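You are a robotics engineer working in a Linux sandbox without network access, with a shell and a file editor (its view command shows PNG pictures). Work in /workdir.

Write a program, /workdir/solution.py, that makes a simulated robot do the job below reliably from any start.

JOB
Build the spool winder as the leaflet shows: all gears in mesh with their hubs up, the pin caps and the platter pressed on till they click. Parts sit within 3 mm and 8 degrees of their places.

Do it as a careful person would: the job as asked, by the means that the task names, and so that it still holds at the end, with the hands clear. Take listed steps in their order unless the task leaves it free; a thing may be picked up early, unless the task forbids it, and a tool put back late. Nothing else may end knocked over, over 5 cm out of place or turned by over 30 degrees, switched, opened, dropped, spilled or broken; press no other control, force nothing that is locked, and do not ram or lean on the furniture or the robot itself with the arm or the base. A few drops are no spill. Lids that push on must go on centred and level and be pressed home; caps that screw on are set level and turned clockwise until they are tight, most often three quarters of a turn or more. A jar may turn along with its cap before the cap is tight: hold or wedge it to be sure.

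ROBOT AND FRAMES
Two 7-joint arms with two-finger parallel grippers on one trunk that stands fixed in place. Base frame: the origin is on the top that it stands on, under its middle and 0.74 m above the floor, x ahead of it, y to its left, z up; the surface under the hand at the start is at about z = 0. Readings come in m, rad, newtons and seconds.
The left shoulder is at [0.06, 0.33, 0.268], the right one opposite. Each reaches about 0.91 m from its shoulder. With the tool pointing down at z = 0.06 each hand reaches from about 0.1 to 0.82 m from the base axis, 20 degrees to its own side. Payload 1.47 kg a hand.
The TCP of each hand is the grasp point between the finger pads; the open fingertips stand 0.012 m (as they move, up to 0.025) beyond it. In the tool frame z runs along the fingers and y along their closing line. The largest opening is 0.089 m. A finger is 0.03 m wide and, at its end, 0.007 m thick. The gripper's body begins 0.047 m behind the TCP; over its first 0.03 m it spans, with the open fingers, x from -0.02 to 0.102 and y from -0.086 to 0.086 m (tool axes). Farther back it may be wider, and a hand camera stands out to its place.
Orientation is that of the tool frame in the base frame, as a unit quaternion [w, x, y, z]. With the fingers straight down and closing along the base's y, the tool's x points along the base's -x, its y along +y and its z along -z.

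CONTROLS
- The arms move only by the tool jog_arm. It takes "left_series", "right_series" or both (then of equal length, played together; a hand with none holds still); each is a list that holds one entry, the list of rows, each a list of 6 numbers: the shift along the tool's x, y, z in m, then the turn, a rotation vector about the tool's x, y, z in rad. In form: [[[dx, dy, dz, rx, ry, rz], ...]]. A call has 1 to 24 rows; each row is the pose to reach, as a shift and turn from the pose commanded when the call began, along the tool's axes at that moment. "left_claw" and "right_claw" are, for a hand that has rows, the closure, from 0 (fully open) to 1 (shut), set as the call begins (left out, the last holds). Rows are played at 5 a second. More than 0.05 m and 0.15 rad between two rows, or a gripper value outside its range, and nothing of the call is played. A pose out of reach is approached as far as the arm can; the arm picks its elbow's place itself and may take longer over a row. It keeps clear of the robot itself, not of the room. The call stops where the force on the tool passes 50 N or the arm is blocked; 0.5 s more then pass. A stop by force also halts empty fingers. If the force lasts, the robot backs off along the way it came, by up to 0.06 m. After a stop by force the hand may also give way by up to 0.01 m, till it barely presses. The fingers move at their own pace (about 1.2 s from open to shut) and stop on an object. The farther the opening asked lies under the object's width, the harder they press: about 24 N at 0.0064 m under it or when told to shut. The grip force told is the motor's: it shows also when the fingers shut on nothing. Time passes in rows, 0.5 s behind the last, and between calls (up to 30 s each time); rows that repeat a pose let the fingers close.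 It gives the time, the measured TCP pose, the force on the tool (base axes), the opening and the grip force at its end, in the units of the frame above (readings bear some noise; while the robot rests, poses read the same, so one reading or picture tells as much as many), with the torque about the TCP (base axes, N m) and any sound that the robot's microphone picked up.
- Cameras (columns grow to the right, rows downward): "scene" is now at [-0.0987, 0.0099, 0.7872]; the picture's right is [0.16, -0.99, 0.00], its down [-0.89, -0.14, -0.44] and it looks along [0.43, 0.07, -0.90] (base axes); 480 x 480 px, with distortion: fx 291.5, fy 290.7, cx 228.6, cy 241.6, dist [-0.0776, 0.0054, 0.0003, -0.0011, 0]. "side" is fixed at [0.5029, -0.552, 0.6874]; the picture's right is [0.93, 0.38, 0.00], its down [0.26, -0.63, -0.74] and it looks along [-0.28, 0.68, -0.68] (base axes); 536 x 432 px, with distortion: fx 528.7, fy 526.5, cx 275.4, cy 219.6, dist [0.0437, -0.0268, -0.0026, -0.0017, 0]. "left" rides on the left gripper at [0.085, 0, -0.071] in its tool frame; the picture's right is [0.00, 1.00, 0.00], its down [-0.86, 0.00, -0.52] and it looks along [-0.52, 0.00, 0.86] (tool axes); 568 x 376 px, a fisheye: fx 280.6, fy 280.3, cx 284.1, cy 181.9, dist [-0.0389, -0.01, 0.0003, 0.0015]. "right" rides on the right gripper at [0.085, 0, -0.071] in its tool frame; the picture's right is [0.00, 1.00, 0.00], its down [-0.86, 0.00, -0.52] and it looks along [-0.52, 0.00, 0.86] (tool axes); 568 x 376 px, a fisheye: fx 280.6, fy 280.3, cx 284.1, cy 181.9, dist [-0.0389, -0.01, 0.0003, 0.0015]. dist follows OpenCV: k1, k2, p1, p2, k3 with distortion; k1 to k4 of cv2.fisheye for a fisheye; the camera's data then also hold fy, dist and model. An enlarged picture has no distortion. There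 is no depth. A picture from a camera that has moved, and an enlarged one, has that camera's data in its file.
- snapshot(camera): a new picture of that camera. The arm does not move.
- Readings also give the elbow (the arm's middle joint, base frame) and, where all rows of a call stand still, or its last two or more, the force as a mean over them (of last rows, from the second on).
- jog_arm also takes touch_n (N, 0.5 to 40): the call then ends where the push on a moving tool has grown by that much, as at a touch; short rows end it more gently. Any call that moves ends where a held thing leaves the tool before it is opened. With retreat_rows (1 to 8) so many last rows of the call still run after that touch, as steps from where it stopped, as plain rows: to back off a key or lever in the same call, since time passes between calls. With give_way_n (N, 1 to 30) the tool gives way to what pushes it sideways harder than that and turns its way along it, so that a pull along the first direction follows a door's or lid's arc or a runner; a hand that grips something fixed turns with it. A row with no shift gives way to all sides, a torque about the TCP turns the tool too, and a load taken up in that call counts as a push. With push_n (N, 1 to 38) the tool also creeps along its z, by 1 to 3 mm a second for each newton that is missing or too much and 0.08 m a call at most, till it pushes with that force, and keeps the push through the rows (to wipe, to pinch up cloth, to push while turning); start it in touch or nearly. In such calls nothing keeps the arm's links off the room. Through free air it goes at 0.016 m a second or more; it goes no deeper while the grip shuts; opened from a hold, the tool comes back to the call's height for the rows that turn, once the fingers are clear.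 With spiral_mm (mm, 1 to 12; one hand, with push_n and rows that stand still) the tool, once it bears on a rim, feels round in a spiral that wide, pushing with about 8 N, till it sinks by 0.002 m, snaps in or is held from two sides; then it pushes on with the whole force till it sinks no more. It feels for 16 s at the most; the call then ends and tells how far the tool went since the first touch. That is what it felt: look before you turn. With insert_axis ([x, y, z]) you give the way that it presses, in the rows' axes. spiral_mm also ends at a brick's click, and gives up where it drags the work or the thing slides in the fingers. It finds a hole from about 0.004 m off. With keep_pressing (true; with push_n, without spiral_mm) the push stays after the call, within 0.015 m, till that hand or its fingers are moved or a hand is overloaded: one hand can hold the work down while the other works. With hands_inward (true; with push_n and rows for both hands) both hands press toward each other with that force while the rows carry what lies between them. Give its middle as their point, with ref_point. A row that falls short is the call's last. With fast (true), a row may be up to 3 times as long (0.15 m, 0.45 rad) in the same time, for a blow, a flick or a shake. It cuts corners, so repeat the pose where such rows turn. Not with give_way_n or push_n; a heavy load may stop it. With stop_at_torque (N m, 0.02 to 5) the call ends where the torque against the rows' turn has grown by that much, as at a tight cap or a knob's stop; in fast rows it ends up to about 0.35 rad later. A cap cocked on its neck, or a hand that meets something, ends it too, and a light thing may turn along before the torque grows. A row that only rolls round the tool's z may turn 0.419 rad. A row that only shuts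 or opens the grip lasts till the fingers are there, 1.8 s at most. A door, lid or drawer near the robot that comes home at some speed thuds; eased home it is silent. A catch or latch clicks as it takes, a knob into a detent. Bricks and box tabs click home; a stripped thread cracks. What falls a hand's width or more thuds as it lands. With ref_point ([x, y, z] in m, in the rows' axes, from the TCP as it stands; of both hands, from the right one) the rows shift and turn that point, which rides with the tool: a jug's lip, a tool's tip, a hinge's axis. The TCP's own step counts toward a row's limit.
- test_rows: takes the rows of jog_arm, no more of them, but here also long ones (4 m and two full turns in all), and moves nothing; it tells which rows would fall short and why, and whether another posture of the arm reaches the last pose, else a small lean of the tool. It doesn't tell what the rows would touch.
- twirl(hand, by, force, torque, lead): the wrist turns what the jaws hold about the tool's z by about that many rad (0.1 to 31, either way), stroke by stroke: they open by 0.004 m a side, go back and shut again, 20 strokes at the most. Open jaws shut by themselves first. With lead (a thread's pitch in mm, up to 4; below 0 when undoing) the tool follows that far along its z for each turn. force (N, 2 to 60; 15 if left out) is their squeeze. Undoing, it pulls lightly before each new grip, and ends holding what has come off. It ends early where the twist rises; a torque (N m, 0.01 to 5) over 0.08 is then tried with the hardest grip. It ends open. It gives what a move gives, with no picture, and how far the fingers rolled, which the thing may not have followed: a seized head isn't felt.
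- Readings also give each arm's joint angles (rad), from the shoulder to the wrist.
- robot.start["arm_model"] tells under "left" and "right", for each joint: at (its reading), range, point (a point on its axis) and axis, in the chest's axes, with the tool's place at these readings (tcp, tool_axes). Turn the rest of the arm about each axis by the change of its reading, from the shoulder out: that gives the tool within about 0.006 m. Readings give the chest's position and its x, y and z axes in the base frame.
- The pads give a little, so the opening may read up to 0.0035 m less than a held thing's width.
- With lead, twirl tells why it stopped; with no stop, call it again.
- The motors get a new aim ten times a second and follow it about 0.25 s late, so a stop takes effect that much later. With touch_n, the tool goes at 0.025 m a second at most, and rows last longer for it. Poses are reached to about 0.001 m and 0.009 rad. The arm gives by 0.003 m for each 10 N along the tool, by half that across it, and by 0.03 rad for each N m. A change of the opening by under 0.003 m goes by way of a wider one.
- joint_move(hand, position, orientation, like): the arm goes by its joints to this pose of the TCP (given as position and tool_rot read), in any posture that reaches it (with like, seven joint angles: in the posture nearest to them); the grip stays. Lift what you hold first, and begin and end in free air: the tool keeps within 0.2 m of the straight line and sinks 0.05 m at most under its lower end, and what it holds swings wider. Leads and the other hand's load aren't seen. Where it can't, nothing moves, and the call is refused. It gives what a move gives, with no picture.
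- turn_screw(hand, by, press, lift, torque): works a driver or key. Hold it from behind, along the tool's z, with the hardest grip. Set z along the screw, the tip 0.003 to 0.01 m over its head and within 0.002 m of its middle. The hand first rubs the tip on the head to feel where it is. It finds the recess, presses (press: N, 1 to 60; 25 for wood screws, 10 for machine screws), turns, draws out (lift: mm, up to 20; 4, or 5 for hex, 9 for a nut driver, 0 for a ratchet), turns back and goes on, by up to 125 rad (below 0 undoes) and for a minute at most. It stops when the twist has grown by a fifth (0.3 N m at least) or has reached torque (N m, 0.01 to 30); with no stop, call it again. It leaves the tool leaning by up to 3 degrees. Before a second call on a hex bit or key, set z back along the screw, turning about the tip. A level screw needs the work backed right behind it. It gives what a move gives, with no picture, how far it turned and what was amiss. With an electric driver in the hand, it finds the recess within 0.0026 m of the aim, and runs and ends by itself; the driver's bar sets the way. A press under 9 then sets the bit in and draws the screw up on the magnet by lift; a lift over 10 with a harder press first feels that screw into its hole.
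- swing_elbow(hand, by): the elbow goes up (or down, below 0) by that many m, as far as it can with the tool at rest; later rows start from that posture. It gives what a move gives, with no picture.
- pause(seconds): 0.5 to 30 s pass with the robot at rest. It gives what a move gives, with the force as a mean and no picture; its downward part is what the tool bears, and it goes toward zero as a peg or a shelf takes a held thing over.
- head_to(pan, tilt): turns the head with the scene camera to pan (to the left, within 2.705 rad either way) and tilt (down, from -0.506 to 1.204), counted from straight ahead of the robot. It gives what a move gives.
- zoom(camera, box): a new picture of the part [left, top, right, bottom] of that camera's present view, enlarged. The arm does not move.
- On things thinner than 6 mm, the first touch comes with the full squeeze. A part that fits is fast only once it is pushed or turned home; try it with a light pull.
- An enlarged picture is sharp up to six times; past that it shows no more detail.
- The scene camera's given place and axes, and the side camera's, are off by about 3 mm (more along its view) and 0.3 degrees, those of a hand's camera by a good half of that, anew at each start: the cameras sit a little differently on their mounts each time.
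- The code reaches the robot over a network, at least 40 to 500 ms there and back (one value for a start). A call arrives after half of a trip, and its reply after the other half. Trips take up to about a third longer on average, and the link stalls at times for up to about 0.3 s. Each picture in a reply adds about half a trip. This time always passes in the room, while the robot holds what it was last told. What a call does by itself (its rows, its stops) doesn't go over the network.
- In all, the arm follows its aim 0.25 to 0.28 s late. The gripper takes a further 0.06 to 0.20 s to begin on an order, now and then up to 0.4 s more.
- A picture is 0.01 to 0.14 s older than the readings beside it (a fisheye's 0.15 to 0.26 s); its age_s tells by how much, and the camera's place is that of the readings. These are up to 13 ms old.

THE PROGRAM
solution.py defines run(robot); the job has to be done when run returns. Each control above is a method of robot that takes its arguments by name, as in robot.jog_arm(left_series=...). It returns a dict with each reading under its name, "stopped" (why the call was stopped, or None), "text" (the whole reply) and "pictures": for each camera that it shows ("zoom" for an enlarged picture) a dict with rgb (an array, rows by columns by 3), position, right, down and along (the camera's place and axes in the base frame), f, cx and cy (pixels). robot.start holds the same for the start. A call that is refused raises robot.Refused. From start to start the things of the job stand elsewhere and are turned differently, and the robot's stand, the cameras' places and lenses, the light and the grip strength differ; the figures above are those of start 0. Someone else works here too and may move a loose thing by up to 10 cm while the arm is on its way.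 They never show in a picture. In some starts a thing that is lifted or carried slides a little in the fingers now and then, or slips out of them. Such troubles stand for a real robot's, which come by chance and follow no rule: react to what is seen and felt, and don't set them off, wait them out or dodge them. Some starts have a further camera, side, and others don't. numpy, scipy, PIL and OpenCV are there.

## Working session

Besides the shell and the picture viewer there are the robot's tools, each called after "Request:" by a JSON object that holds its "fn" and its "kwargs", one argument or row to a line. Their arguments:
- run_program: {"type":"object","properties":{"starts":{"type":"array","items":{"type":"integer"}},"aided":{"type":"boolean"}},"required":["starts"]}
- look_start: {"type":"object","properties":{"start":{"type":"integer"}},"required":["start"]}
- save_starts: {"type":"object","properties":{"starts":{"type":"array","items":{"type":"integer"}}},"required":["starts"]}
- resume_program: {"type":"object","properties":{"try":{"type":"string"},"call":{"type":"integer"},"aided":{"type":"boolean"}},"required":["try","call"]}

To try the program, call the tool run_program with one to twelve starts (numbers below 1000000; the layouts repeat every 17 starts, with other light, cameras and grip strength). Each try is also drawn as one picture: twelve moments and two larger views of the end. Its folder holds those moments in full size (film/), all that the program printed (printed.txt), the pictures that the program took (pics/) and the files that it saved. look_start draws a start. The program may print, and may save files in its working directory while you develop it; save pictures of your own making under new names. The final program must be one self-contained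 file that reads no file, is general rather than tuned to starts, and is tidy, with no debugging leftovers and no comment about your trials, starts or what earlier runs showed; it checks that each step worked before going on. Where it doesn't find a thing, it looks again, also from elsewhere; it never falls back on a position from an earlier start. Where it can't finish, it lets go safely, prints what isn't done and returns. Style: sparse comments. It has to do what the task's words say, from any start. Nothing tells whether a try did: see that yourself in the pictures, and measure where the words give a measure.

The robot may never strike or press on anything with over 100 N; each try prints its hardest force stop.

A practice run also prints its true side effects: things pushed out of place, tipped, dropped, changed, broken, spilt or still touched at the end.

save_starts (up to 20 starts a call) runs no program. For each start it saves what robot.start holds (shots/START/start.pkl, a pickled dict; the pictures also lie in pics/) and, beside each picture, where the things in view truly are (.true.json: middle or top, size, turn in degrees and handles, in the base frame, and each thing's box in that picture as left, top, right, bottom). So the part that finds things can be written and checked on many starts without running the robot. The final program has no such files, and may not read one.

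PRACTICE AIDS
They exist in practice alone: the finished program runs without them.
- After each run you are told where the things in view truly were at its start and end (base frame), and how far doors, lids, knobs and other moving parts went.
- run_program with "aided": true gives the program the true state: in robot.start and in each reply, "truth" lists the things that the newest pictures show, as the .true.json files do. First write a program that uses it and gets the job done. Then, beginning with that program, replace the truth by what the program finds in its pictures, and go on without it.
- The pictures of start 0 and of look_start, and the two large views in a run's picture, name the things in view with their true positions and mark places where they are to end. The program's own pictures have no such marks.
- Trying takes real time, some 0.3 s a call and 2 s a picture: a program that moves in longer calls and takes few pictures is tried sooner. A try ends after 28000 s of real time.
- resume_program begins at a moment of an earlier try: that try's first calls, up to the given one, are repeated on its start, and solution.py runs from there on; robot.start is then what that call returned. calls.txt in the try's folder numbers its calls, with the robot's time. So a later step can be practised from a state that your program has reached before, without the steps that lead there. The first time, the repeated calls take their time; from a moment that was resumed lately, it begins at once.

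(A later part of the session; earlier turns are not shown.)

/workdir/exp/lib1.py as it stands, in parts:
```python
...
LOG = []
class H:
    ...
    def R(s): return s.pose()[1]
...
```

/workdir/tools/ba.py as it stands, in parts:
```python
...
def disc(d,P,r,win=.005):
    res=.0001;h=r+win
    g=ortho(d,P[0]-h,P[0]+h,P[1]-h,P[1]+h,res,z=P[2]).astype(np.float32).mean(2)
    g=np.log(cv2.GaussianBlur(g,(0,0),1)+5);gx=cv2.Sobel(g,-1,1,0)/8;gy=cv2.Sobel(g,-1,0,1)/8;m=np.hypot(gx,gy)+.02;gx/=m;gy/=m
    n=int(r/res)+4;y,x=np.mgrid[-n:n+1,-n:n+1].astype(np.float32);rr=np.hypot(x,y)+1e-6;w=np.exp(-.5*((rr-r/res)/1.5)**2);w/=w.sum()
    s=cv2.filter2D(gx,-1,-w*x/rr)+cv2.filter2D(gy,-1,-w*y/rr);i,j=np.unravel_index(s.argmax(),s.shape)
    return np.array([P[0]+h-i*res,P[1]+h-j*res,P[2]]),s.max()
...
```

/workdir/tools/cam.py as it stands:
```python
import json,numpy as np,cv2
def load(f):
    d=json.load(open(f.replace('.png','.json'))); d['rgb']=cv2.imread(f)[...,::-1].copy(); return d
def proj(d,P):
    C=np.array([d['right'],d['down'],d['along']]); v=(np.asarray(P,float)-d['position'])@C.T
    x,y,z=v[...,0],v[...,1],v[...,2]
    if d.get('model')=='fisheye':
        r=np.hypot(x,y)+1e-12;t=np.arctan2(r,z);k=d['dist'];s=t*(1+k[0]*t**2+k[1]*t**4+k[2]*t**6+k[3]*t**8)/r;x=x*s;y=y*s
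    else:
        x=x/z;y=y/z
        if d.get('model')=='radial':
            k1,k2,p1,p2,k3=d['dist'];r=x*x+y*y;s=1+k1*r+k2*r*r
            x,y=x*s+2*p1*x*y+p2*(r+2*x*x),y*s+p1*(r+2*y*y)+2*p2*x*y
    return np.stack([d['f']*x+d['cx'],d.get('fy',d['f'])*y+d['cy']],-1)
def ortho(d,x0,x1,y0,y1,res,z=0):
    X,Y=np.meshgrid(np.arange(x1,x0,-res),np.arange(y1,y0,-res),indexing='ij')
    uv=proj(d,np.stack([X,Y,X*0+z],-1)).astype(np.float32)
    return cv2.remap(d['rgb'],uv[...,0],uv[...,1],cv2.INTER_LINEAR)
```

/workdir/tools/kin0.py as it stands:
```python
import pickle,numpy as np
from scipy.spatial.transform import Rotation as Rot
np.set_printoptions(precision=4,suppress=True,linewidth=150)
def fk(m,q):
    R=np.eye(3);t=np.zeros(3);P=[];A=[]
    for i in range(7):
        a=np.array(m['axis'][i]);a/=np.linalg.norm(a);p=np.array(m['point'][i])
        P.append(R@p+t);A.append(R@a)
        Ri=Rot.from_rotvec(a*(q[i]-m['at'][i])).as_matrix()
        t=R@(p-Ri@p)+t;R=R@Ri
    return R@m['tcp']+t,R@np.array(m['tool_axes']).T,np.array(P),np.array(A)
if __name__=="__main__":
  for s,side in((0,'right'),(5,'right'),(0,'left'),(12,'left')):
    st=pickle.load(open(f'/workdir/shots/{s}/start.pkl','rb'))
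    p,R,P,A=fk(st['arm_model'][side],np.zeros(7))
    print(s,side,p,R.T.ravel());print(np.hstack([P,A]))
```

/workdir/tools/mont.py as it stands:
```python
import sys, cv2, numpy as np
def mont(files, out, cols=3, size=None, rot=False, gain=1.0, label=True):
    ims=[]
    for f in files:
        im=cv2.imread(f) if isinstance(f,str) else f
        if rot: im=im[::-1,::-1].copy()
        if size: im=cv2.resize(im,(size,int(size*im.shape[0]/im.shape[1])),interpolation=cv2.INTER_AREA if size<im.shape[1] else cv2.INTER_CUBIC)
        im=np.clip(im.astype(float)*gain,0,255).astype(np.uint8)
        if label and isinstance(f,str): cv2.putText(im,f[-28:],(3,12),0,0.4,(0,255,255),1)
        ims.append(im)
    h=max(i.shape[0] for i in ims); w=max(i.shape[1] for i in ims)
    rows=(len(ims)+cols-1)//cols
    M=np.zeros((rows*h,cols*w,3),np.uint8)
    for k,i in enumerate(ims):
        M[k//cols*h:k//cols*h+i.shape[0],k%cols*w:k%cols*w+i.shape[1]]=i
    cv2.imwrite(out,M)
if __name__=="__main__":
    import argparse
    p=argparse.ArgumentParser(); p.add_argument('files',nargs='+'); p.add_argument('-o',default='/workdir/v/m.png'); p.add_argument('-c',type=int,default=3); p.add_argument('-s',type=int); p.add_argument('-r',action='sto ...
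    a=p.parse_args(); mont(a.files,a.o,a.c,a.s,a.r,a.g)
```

Request:
{"fn": "run_program", "kwargs": {
  "starts": [11]
}}

```text
start 11: the program ran to its end; ended at 68 s after 56 calls; force stops 0; side effects: none; picture: runs/006_start11/film.png
truly, at the start (base frame, m): winder base middle [0.314, 0.171, 0.041], turned 89.0 degrees; sun gear middle [0.171, 0.241, 0.01], turned -162.0 degrees; bronze bush middle [0.316, 0.031, 0.01], turned -164.0 degrees; planet gear middle [0.451, 0.185, 0.01], turned -77.0 degrees; bronze bush middle [0.408, 0.128, 0.01], turned -88.0 degrees; planet gear middle [0.452, 0.027, 0.01], turned -140.0 degrees; bronze bush middle [0.112, 0.059, 0.01], turned 177.0 degrees; planet gear middle [0.342, -0.147, 0.01], turned 72.0 degrees; ring gear middle [0.243, 0.399, 0.017], turned 9.0 degrees; pin cap middle [0.409, -0.145, 0.006], turned -97.0 degrees; pin cap middle [0.506, 0.189, 0.006], turned 162.0 degrees; pin cap middle [0.461, 0.136, 0.006], turned -49.0 degrees; spool platter middle [0.402, 0.396, 0.024], turned 96.0 degrees; spool winder leaflet middle [0.641, 0.195, 0.133], turned -93.0 degrees; radio module middle [0.403, -0.282, 0.019], turned -96.0 degrees
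truly, at the end (base frame, m): winder base middle [0.363, 0.147, 0.041], turned 90.0 degrees; sun gear middle [0.171, 0.241, 0.01], turned -162.0 degrees; bronze bush middle [0.316, 0.031, 0.01], turned -164.0 degrees; planet gear middle [0.451, 0.185, 0.01], turned -77.0 degrees; bronze bush middle [0.408, 0.128, 0.01], turned -88.0 degrees; planet gear middle [0.452, 0.027, 0.01], turned -140.0 degrees; bronze bush middle [0.112, 0.059, 0.01], turned 177.0 degrees; planet gear middle [0.342, -0.147, 0.01], turned 72.0 degrees; ring gear middle [0.243, 0.399, 0.017], turned 9.0 degrees; pin cap middle [0.409, -0.145, 0.006], turned -97.0 degrees; pin cap middle [0.506, 0.189, 0.006], turned 162.0 degrees; pin cap middle [0.461, 0.136, 0.006], turned -49.0 degrees; spool platter middle [0.402, 0.396, 0.024], turned 96.0 degrees; radio module middle [0.403, -0.282, 0.019], turned -96.0 degrees; relay middle [0.403, -0.339, 0.012], turned -83.0 degrees; control board middle [0.293, -0.364, 0.014], turned -88.0 degrees
 0.003 -0.003] F [0.3, 1.1, -0.1] T [0.01, 0.01, -0.02] w 0.0889 0.0 None [-0.57 -0.35 -0.02  2.7  -0.01  0.8   0.92] 
  pause t=47.8 l [0.3302 0.1502 0.131 ] err [0.2 0.2 0. ] [ 0.003  0.003 -0.003] F [0.0, -0.4, 0.6] T [0.01, -0.01, -0.04] w 0.0889 0.1 None [-0.57 -0.35 -0.02  2.7  -0.01  0.8   0.92] 
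rel [0. 0. 3.] t=48.8 l [0.3306 0.1492 0.1341] err [ 0.6 -0.8  0.1] [ 0.003  0.003 -0.003] F [0.5, 0.3, -0.2] T [0.03, 0.05, 0.01] w 0.0889 0.1 None [-0.57 -0.36 -0.02  2.69 -0.01  0.81  0.92] 
  pause t=49.9 l [0.3306 0.1493 0.134 ] err [ 0.6 -0.7  0. ] [ 0.003  0.003 -0.003] F [0.3, -0.9, -0.5] T [0.01, 0.0, -0.01] w 0.0889 0.1 None [-0.57 -0.36 -0.02  2.69 -0.01  0.81  0.92] 
rel [0. 0. 3.] t=50.9 l [0.3307 0.1491 0.1372] err [ 0.7 -0.9  0.2] [ 0.003  0.003 -0.003] F [0.0, -0.2, 0.5] T [-0.02, 0.01, 0.02] w 0.0889 0.1 None [-0.57 -0.36 -0.02  2.68 -0.01  0.82  0.92] 
  pause t=52.0 l [0.3307 0.1492 0.1371] err [ 0.7 -0.8  0.1] [ 0.003  0.003 -0.003] F [-0.1, -0.3, -0.4] T [0.02, 0.03, 0.03] w 0.0889 0.1 None [-0.57 -0.36 -0.02  2.68 -0.01  0.82  0.92] 
jm t=54.6 l [0.3003 0.1003 0.2002] err [0.3 0.3 0.2] [-0.004  0.002  0.   ] F [-0.2, -0.7, 0.9] T [0.01, 0.02, 0.0] w 0.0889 0.0 None [-0.75 -0.44 -0.01  2.55 -0.01  1.03 -0.76] 
jm t=57.6 r [ 0.2997 -0.0594  0.1996] err [-0.3  0.6 -0.4] [ 0.003  0.002 -0.001] F [-0.7, 0.3, 0.4] T [-0.02, 0.01, -0.01] w 0.0887 0.1 None [ 1.52 -1.11 -1.26  2.94 -0.57  0.35  2.41] 
jm t=58.4 l [0.3004 0.1004 0.2   ] err [0.4 0.4 0. ] [-0.004  0.002  0.002] F [-0.9, 0.2, -0.2] T [0.0, 0.03, 0.01] w 0.0889 0.1 None [-0.75 -0.44 -0.01  2.55 -0.01  1.03 -0.75] 
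grip 0.020 t=60.2 l [0.3002 0.1003 0.1999] err [-0.2 -0.1 -0.1] [0. 0. 0.] F [-0.1, -0.3, -0.5] T [0.01, 0.03, 0.0] w 0.02 0.1 None [-0.75 -0.44 -0.01  2.55 -0.01  1.03 -0.76] 
jm t=62.9 l [0.3001 0.1001 0.1997] err [ 0.1  0.1 -0.3] [-0.001  0.001 -0.001] F [-0.1, 0.9, 0.5] T [0.01, 0.02, -0.01] w 0.02 0.1 None [-0.78 -0.44  0.01  2.55  0.    1.03  0.8 ] 
grip 0.089 t=64.7 l [0.3002 0.1002 0.1996] err [ 0.1  0.1 -0.1] [0. 0. 0.] F [0.0, 0.4, 0.3] T [-0.02, 0.0, 0.01] w 0.0887 0.1 None [-0.78 -0.44  0.01  2.55  0.    1.03  0.8 ] 
grip 0.050 t=66.3 l [0.3002 0.1002 0.1995] err [ 0.   0.  -0.1] [0. 0. 0.] F [0.0, 0.3, 0.5] T [0.0, 0.0, 0.0] w 0.0498 0.0 None [-0.78 -0.44  0.01  2.55  0.    1.03  0.8 ] 
grip 0.020 t=67.9 l [0.3002 0.1002 0.1995] err [0. 0. 0.] [0. 0. 0.] F [-0.7, 0.8, 0.2] T [-0.03, -0.03, -0.03] w 0.0199 0.0 None [-0.78 -0.44  0.01  2.55  0.    1.03  0.8 ]
```

```bash
cd /workdir; d=$(ls -d runs/* | tail -1); sed -e 's/F \[.*\] w/w/; s/None.*//' $d/printed.txt | cut -c1-250 | head -120
```

```text
jm t=4.0 r [ 0.3499 -0.2002  0.3001] err [-0.1 -0.2  0.1] [-0.002  0.     0.   ] w 0.0887 0.1 
jm t=8.9 l [0.3299 0.1495 0.2005] err [-0.1 -0.5  0.5] [ 0.003  0.003 -0.001] w 0.0889 0.1 
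  pause t=10.0 l [0.33   0.1496 0.2006] err [ 0.  -0.4  0.6] [ 0.003  0.003 -0.003] w 0.0889 0.0 
  pause t=11.1 l [0.33   0.1496 0.2006] err [ 0.  -0.4  0.6] [ 0.003  0.003 -0.003] w 0.0889 0.0 
  pause t=12.2 l [0.33   0.1496 0.2006] err [ 0.  -0.4  0.6] [ 0.003  0.003 -0.003] w 0.0889 0.0 
rel [  0.   0. -40.] t=13.0 l [0.3278 0.1505 0.1594] err [-2.2  0.5 -0.6] [-0.     0.003 -0.003] w 0.0889 0.1 
  pause t=14.1 l [0.3278 0.1504 0.1595] err [-2.2  0.4 -0.5] [ 0.003  0.003 -0.003] w 0.0889 0.0 
  pause t=15.2 l [0.3278 0.1504 0.1595] err [-2.2  0.4 -0.5] [ 0.003  0.003 -0.003] w 0.0889 0.1 
rel [  0.   0. -20.] t=16.6 l [0.3297 0.1507 0.14  ] err [-0.3  0.7  0. ] [ 0.003  0.003 -0.003] w 0.0889 0.0 
  pause t=17.6 l [0.3298 0.1507 0.14  ] err [-0.2  0.7  0. ] [ 0.003  0.003 -0.003] w 0.0889 0.2 
rel [0. 0. 0.] t=18.6 l [0.3297 0.1507 0.14  ] err [-0.3  0.7  0. ] [ 0.003  0.003 -0.003] w 0.0889 0.1 
  pause t=19.7 l [0.3298 0.1507 0.14  ] err [-0.2  0.7  0. ] [ 0.003  0.003 -0.003] w 0.0889 0.0 
  pause t=20.8 l [0.3297 0.1507 0.14  ] err [-0.3  0.7  0. ] [ 0.003  0.003 -0.003] w 0.0889 0.1 
rel [0.3 0.  0. ] t=21.8 l [0.3297 0.1507 0.14  ] err [-0.6  0.7  0. ] [ 0.003  0.003 -0.003] w 0.0889 0.0 
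  pause t=22.9 l [0.3298 0.1507 0.14  ] err [-0.5  0.7  0. ] [ 0.003  0.003 -0.003] w 0.0889 0.1 
rel [0.3 0.  0. ] t=23.9 l [0.3309 0.151  0.1403] err [0.3 1.  0.3] [ 0.003  0.003 -0.003] w 0.0889 0.0 
  pause t=24.9 l [0.3308 0.151  0.1403] err [0.2 1.  0.3] [ 0.003  0.003 -0.003] w 0.0889 0.1 
rel [0.3 0.  0. ] t=25.9 l [0.3308 0.151  0.1403] err [-0.1  1.   0.3] [ 0.003  0.003 -0.003] w 0.0889 0.0 
  pause t=27.0 l [0.3308 0.151  0.1403] err [-0.1  1.   0.3] [ 0.003  0.003 -0.003] w 0.0889 0.0 
rel [-0.3  0.   0. ] t=28.0 l [0.331  0.15   0.1401] err [0.4 0.  0.1] [ 0.003  0.003 -0.003] w 0.0889 0.0 
  pause t=29.1 l [0.331  0.1501 0.14  ] err [0.4 0.1 0. ] [ 0.003  0.003 -0.003] w 0.0889 0.1 
rel [-0.3  0.   0. ] t=30.1 l [0.3297 0.1508 0.1399] err [-0.6  0.8 -0.1] [ 0.003  0.003 -0.003] w 0.0889 0.1 
  pause t=31.2 l [0.3297 0.1508 0.14  ] err [-0.6  0.8  0. ] [ 0.003  0.003 -0.003] w 0.0889 0.1 
rel [-0.3  0.   0. ] t=32.2 l [0.3297 0.1508 0.14  ] err [-0.3  0.8  0. ] [ 0.003  0.003 -0.003] w 0.0889 0.0 
  pause t=33.3 l [0.3297 0.1508 0.14  ] err [-0.3  0.8  0. ] [ 0.003  0.003 -0.003] w 0.0889 0.1 
rel [0. 1. 0.] t=34.3 l [0.3303 0.1522 0.1399] err [ 0.3  1.2 -0.1] [ 0.003  0.003 -0.003] w 0.0889 0.0 
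  pause t=35.3 l [0.3303 0.1522 0.1399] err [ 0.3  1.2 -0.1] [ 0.003  0.003 -0.003] w 0.0889 0.2 
rel [0. 1. 0.] t=36.3 l [0.3299 0.153  0.1398] err [-0.1  1.  -0.2] [ 0.003  0.003 -0.003] w 0.0889 0.2 
  pause t=37.4 l [0.3299 0.1529 0.1398] err [-0.1  0.9 -0.2] [ 0.003  0.003 -0.003] w 0.0889 0.1 
rel [ 0. -1.  0.] t=38.4 l [0.3293 0.1517 0.1398] err [-0.7  0.7 -0.2] [ 0.003  0.003 -0.003] w 0.0889 0.1 
  pause t=39.5 l [0.3294 0.1518 0.1398] err [-0.6  0.8 -0.2] [ 0.003  0.003 -0.003] w 0.0889 0.0 
rel [ 0. -1.  0.] t=40.5 l [0.3296 0.1506 0.1397] err [-0.4  0.6 -0.3] [ 0.003  0.003 -0.003] w 0.0889 0.1 
  pause t=41.5 l [0.3296 0.1507 0.1397] err [-0.4  0.7 -0.3] [ 0.003  0.003 -0.003] w 0.0889 0.0 
rel [ 0.  0. -3.] t=42.5 l [0.3297 0.1507 0.1366] err [-0.3  0.7 -0.4] [ 0.003  0.003 -0.003] w 0.0889 0.1 
  pause t=43.7 l [0.3297 0.1507 0.1366] err [-0.3  0.7 -0.4] [ 0.003  0.003 -0.003] w 0.0889 0.1 
rel [ 0.  0. -3.] t=44.7 l [0.33   0.1505 0.1343] err [0.  0.5 0.3] [ 0.003  0.003 -0.003] w 0.0889 0.1 
  pause t=45.8 l [0.3301 0.1504 0.1344] err [0.1 0.4 0.4] [ 0.003  0.003 -0.003] w 0.0889 0.1 
rel [ 0.  0. -3.] t=46.8 l [0.3301 0.1503 0.1309] err [ 0.1  0.3 -0.1] [ 0.003  0.003 -0.003] w 0.0889 0.0 
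  pause t=47.8 l [0.3302 0.1502 0.131 ] err [0.2 0.2 0. ] [ 0.003  0.003 -0.003] w 0.0889 0.1 
rel [0. 0. 3.] t=48.8 l [0.3306 0.1492 0.1341] err [ 0.6 -0.8  0.1] [ 0.003  0.003 -0.003] w 0.0889 0.1 
  pause t=49.9 l [0.3306 0.1493 0.134 ] err [ 0.6 -0.7  0. ] [ 0.003  0.003 -0.003] w 0.0889 0.1 
rel [0. 0. 3.] t=50.9 l [0.3307 0.1491 0.1372] err [ 0.7 -0.9  0.2] [ 0.003  0.003 -0.003] w 0.0889 0.1 
  pause t=52.0 l [0.3307 0.1492 0.1371] err [ 0.7 -0.8  0.1] [ 0.003  0.003 -0.003] w 0.0889 0.1 
jm t=54.6 l [0.3003 0.1003 0.2002] err [0.3 0.3 0.2] [-0.004  0.002  0.   ] w 0.0889 0.0 
jm t=57.6 r [ 0.2997 -0.0594  0.1996] err [-0.3  0.6 -0.4] [ 0.003  0.002 -0.001] w 0.0887 0.1 
jm t=58.4 l [0.3004 0.1004 0.2   ] err [0.4 0.4 0. ] [-0.004  0.002  0.002] w 0.0889 0.1 
grip 0.020 t=60.2 l [0.3002 0.1003 0.1999] err [-0.2 -0.1 -0.1] [0. 0. 0.] w 0.02 0.1 
jm t=62.9 l [0.3001 0.1001 0.1997] err [ 0.1  0.1 -0.3] [-0.001  0.001 -0.001] w 0.02 0.1 
grip 0.089 t=64.7 l [0.3002 0.1002 0.1996] err [ 0.1  0.1 -0.1] [0. 0. 0.] w 0.0887 0.1 
grip 0.050 t=66.3 l [0.3002 0.1002 0.1995] err [ 0.   0.  -0.1] [0. 0. 0.] w 0.0498 0.0 
grip 0.020 t=67.9 l [0.3002 0.1002 0.1995] err [0. 0. 0.] [0. 0. 0.] w 0.0199 0.0 
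```

```bash
cd /workdir/tools; python3 - <<'EOF'
import pickle,cv2,numpy as np,glob
from mont import mont
from cam import *
L=pickle.load(open('../runs/006_start11/log.pkl','rb'))
ims=[]
for d in L:
    a=d['rgb'][...,::-1].copy();a=np.clip(a*1.8,0,255).astype(np.uint8);p,R=d['other']
    ax=0 if abs(R[0,0])>.7 else 1
    for z in np.arange(-.16,.041,.02):
        for u in np.arange(-.12,.121,.02):
            v=np.zeros(3);v[2]=z;v[ax]=u
            cv2.circle(a,tuple(proj(d,p+R@v).astype(int).tolist()),3 if abs(u)+abs(z)<1e-6 else 1,(0,0,255),-1)
    ims.append(a)
ims.append(cv2.imread(sorted(glob.glob('../runs/006_start11/film/*'))[-1]))
mont(ims,'../v/a.png',3)
EOF
```

```text
(no output)
```

View /workdir/v/a.png

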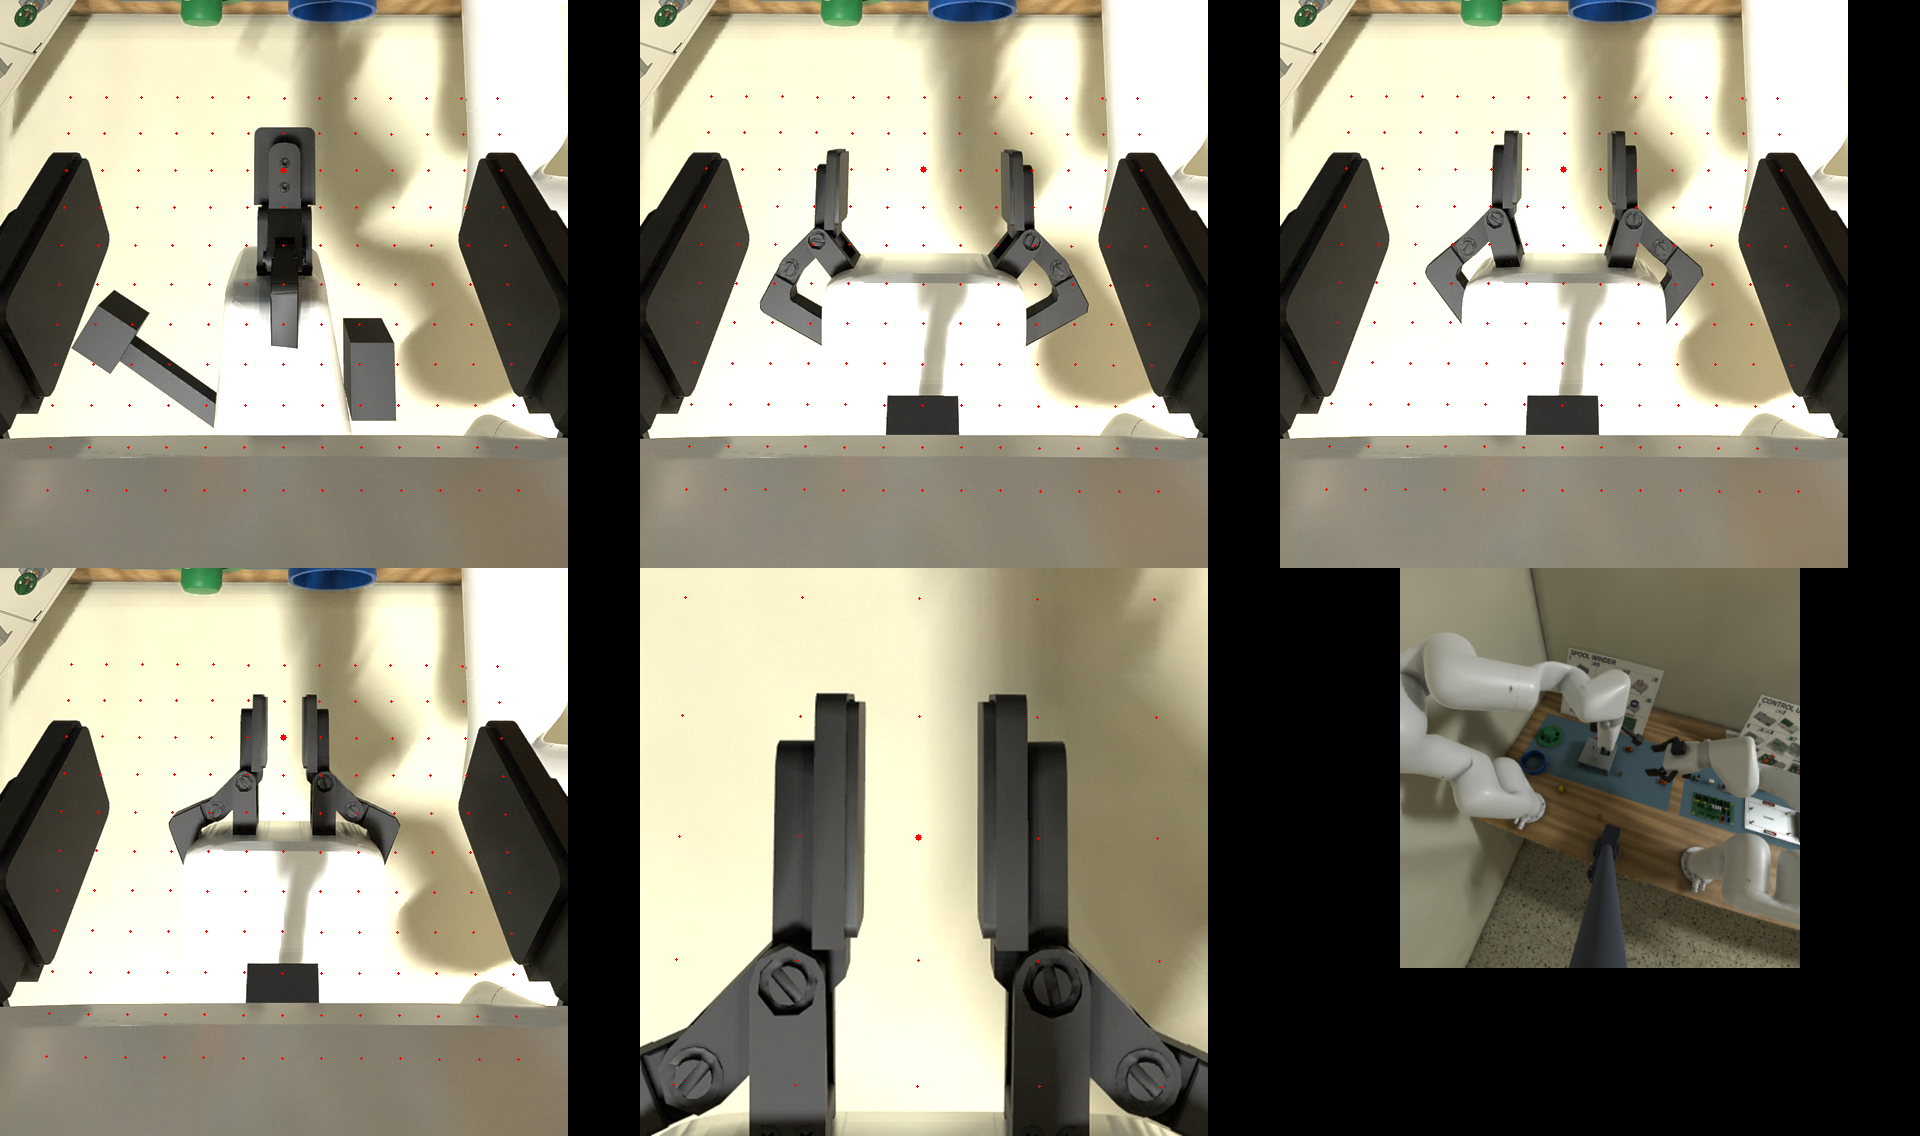

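View /workdir/runs/006_start11/film.png

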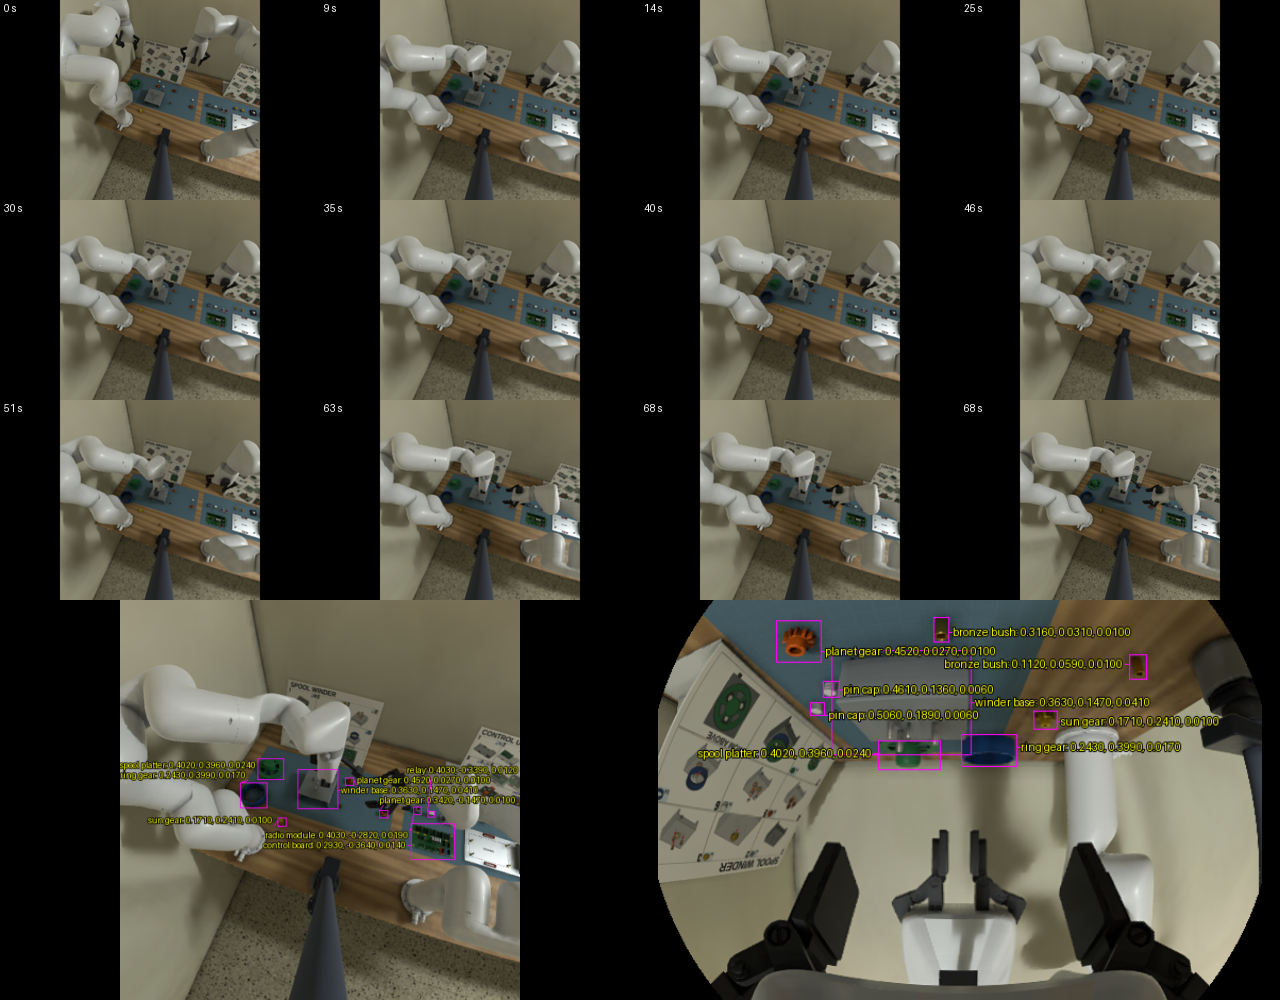

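```bash
cd /workdir
cd tools; python3 - <<'EOF'
import pickle,numpy as np
from scipy.spatial.transform import Rotation as Rot
from kin0 import fk
np.set_printoptions(precision=1,suppress=True,linewidth=170)
for s in range(0,17,2):
    st=pickle.load(open(f'../shots/{s}/start.pkl','rb'));o=[]
    for h in('left','right'):
        d=st['pictures'][h];m=st['arm_model'][h];R=np.array(m['tool_axes']).T
        C=np.array([d['right'],d['down'],d['along']])@R
        o+=[(R.T@(d['position']-st[h+'_position']))*1e3,(np.array(m['tcp'])+st['chest position']-st[h+'_position'])*1e3,C[0]*1e3,C[2,0]*1e3]
    print(s,*[np.round(a,1) for a in o])
st=pickle.load(open(f'../shots/11/start.pkl','rb'))
L=pickle.load(open('../runs/005_start11/log.pkl','rb'))
a=np.arcsin(.5172);M=np.array([[0,1,0],[-np.cos(a),0,-np.sin(a)],[-np.sin(a),0,np.cos(a)]])
for d in L:
    C=np.array([d['right'],d['down'],d['along']]);R=C.T@M
    print(d['side'],d['p']*1e3,(d['position']-R@[.085,0,-.071]-d['p'])*1e3,Rot.from_matrix(R@d['R'].T).as_rotvec()*1e3)
EOF
```

```text
0 [ 85.2   0.9 -70.7] [0.  0.1 0. ] [   0.2 1000.    -0.5] -517.1 [ 85.3  -0.8 -70.9] [-0.2  0.1  0.2] [   0.3 1000.    -0.6] -517.5
2 [ 84.6   0.5 -70.6] [-0.2  0.  -0.2] [   2.7 1000.    -0.1] -516.2 [ 85.5   0.  -70.9] [-0.2  0.1 -0.2] [   3.  1000.    -0.1] -516.2
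4 [ 85.3  -0.4 -71.2] [-0.2  0.1  0. ] [   1.9 1000.     0.6] -517.2 [ 84.5   0.8 -70.9] [-0.2  0.   0. ] [   1.9 1000.     0.6] -517.5
6 [ 84.4  -0.6 -70.9] [ 0.4 -0.2  0.1] [  -0.2 1000.    -0.3] -517.3 [ 85.4   1.1 -70.9] [ 0.1 -0.1  0. ] [   0.  1000.    -0.1] -517.6
8 [ 85.2   0.3 -70.8] [ 0.3 -0.3 -0.1] [  -0.9 1000.    -0.6] -517.6 [ 84.9  -0.9 -70.8] [ 0.  -0.3 -0.2] [  -0.8 1000.    -0.6] -517.6
10 [ 84.2   0.4 -70.7] [ 0.2 -0.1 -0.1] [   1.4 1000.     0.3] -517.1 [ 85.9  -0.6 -71.1] [-0.1 -0.3  0.2] [   1.4 1000.     0.5] -516.9
12 [ 86.   -0.4 -70.5] [ 0.   0.2 -0.3] [  -1.3 1000.     0.7] -517.2 [ 84.6   0.9 -70.9] [-0.2  0.2  0. ] [  -1.4 1000.     0.8] -517.1
14 [ 85.6  -0.2 -71. ] [0.1 0.  0. ] [  -1.1 1000.     0.7] -517.7 [ 84.4   0.3 -70.8] [ 0.2  0.2 -0.2] [  -1.  1000.     0.9] -517.6
16 [ 84.7   0.5 -70.9] [0.2 0.1 0.1] [   1.9 1000.    -0.3] -517.4 [ 85.6  -0.5 -70.8] [-0.   0.1  0.1] [   1.8 1000.    -0.4] -517.3
left [314.1 170.9 160.1] [ 0.6  0.2 -0.4] [-1.4  1.6  0.2]
left [312.8 169.9 115.3] [ 0.6  0.1 -0.5] [-0.5  0.1  1.6]
left [314.2 171.1 159.8] [ 0.5  0.  -0.2] [0.3 0.1 0.3]
left [313.4 171.  114.2] [ 0.3 -0.2 -0.1] [-0.4 -0.4  0.3]
left [314.2 170.8 159.9] [ 0.5 -0.1 -0.4] [-0.5 -0.3  0.8]
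left [313.9 171.  115.4] [ 0.6 -0.2 -0.2] [-1.   1.6  0.4]
left [313.9 170.8 160. ] [ 0.7 -0.2 -0.4] [ 1.2 -0.7  1.9]
left [313.9 171.3 115.2] [ 0.7  0.  -0.1] [-1.  -0.5  1.3]
left [314.  170.9 160. ] [ 0.8  0.1 -0.1] [-0.2  0.1 -0. ]
left [314.3 170.8 114.7] [ 0.6  0.  -0.3] [-1.2  0.8  2.9]
left [400.4 398.1  89.7] [ 0.9 -0.2  0. ] [-0.6  0.8  0.5]
left [402.6 435.3  89.5] [ 0.4 -0.3 -0.2] [ 0.7 -0.3  1.1]
left [377.2 380.2  92.4] [ 0.3 -0.  -0.2] [0.8 0.5 1.9]
left [400.1 295.2  28. ] [ 0.4 -0.1 -0.1] [-0.3  1.5  1. ]
left [270.8 399.1  69.6] [ 0.9 -0.3 -0.1] [-0.8  0.1  0.2]
left [262.6 351.2  68.9] [ 0.6 -0.  -0.3] [-0.3 -2.1  1.9]
right [314.3 170.8 115.6] [-0.7 -0.1 -0.3] [0.3 1.1 0.3]
right [313.7 170.7 114.5] [-0.6  0.1 -0. ] [ 0.9 -0.2  0.6]
right [313.9 172.  115.4] [-1.1  0.3 -0.1] [-1.6  0.4  1.7]
right [168.7 240.1  49.8] [-0.7 -0.2  0.3] [ 0.1 -0.1  1.8]
right [179.3 191.8  50.1] [-1.   0.3 -0.1] [-0.4 -1.6 -0.2]
right [ 339.5 -147.8   50.7] [-1.  -0.3 -0.1] [ 0.1 -1.1  0.5]
right [ 326.5 -110.8   51.5] [-0.6 -0.  -0.3] [ 0.1 -0.8  0.4]
right [ 351.  -195.8   50. ] [-0.8  0.4 -0.4] [-0.2  0.3 -0.5]
right [317.5  29.6  49.6] [-0.9 -0.1  0.2] [ 0.5 -0.7 -0.6]
right [300.6  66.6  48.5] [-0.6 -0.  -0.2] [ 1.2 -1.4 -0.7]
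right [324.9 -18.5  49.9] [-0.8  0.3 -0.1] [ 0.2 -1.5  0.9]
right [ 408.  -144.2   48.9] [-1.  -0.1 -0.3] [-0.6 -1.1  0.5]
right [ 395.7 -107.7   47.9] [-0.9  0.  -0.1] [-0.3 -1.9  2.1]
right [ 417.2 -194.2   49.2] [-1.   0.2 -0.4] [-0.1  0.1  0.7]
right [200.6 -50.7  99.8] [-1.1  0.3  0.2] [-0.5  0.3  2.2]
right [150.3 100.1 150.5] [-0.7 -0.1 -0.2] [0.2 0.7 1.2]
```

```bash
cd /workdir/tools; cat > ba2.py <<'EOF'
from ba import *
from mont import mont
L=pickle.load(open('../runs/005_start11/log.pkl','rb'))
P0=np.array([[.325,.197,.081],[.324,.145,.081],[.279,.172,.081],[.309,.171,.072]])
obs=[]
for i,d in enumerate(L):
    if d['tag'].startswith('base'):
        for k in range(4):
            X,s=disc(d,P0[k],.0027 if k<3 else .0014);obs.append((i,k,proj(d,X)))
def fix(d,x):
    e=x[4:10] if d['side']=='left' else x[10:16];C=Rot.from_rotvec(e[3:]).as_matrix()@np.array([d['right'],d['down'],d['along']])
    return dict(d,position=d['position']+d['R']@e[:3],right=C[0],down=C[1],along=C[2])
def res(x):
    out=[]
    for i,k,uv in obs:
        d=fix(L[i],x);a=x[2]+[1,-1,3,0][k]*np.pi/3
        P=np.array([x[0]+.03*np.cos(a),x[1]+.03*np.sin(a),.081]) if k<3 else np.array([x[0],x[1],x[3]])
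        if d['side']=='right':P[:2]+=x[16:18]
        out+=list((proj(d,P)-uv)/d['f']*np.linalg.norm(P-d['position'])*1e3)
    return np.array(out+list(x[4:16]/np.array([.002]*3+[.003]*3+[.002]*3+[.003]*3)*.1))
s=least_squares(res,np.r_[.31,.171,0,.072,np.zeros(14)],x_scale=1e-3,loss='cauchy',f_scale=.2)
print(s.x*1e3);print(s.fun[:-12].reshape(-1,8))
L=[fix(d,s.x) for d in L];pickle.dump(L,open('../v/cal5.pkl','wb'))
def o(i,c,h,z,n=560):
    a=ortho(L[i],c[0]-h,c[0]+h,c[1]-h,c[1]+h,2*h/n,z)[...,::-1].copy();cv2.putText(a,f'{i} z={z} h={h}',(5,20),0,.6,(0,255,255));return a
mont([o(19,(.171,.241),.028,0),o(19,(.171,.241),.028,.009),o(19,(.171,.241),.028,.019),o(22,(.342,-.147),.028,0),o(22,(.342,-.147),.028,.009),o(22,(.342,-.147),.028,.019),o(14,(.243,.399),.056,.009),o(11,(.402,.396),.07,.012),o(4,(.31,.171),.084,.052)],'../v/a.png',3,gain=1.5)
EOF
python3 ba2.py
```

```text
[309.945 171.348 -18.869  72.057  -1.319   1.272   1.101   0.255  -1.053   0.993   1.32    0.242  -0.316  -1.897  -0.746  -2.551  -1.403   0.135]
[[ 0.208  0.185  0.061  0.009  0.08  -0.082  0.243 -0.013]
 [-0.065  4.229 -0.103  1.009 -0.04   0.697 -0.175  0.478]
 [ 0.094 -0.022  0.05  -0.04   0.038 -0.151  0.119 -0.082]
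 [-0.108 -0.187 -0.109 -0.029 -0.077 -0.152 -0.105 -0.176]
 [-0.217  0.149 -0.095  0.135 -0.141  0.025 -0.162  0.135]
 [ 0.067 -0.023  0.009  0.068  0.141  0.005  0.088 -0.081]
 [-0.182 -0.003 -0.108  0.084 -0.202  0.111 -0.194  0.114]
 [ 0.239  0.     0.195  0.025  0.182 -0.043  0.007  0.036]
 [ 0.069 -0.015  0.111 -0.075  0.003 -0.146  0.03  -0.145]
 [ 0.021  0.064  0.06   0.043  0.03   0.008 -0.061 -0.014]
 [ 0.045 -0.167  0.046  0.041  0.12  -0.128 -0.131  0.353]
 [ 0.033 -0.083 -0.001  0.023 -0.068  0.028 -0.152 -0.018]
 [-0.021  0.162  0.04  -0.022 -0.081  1.401  0.29  -0.001]]
```

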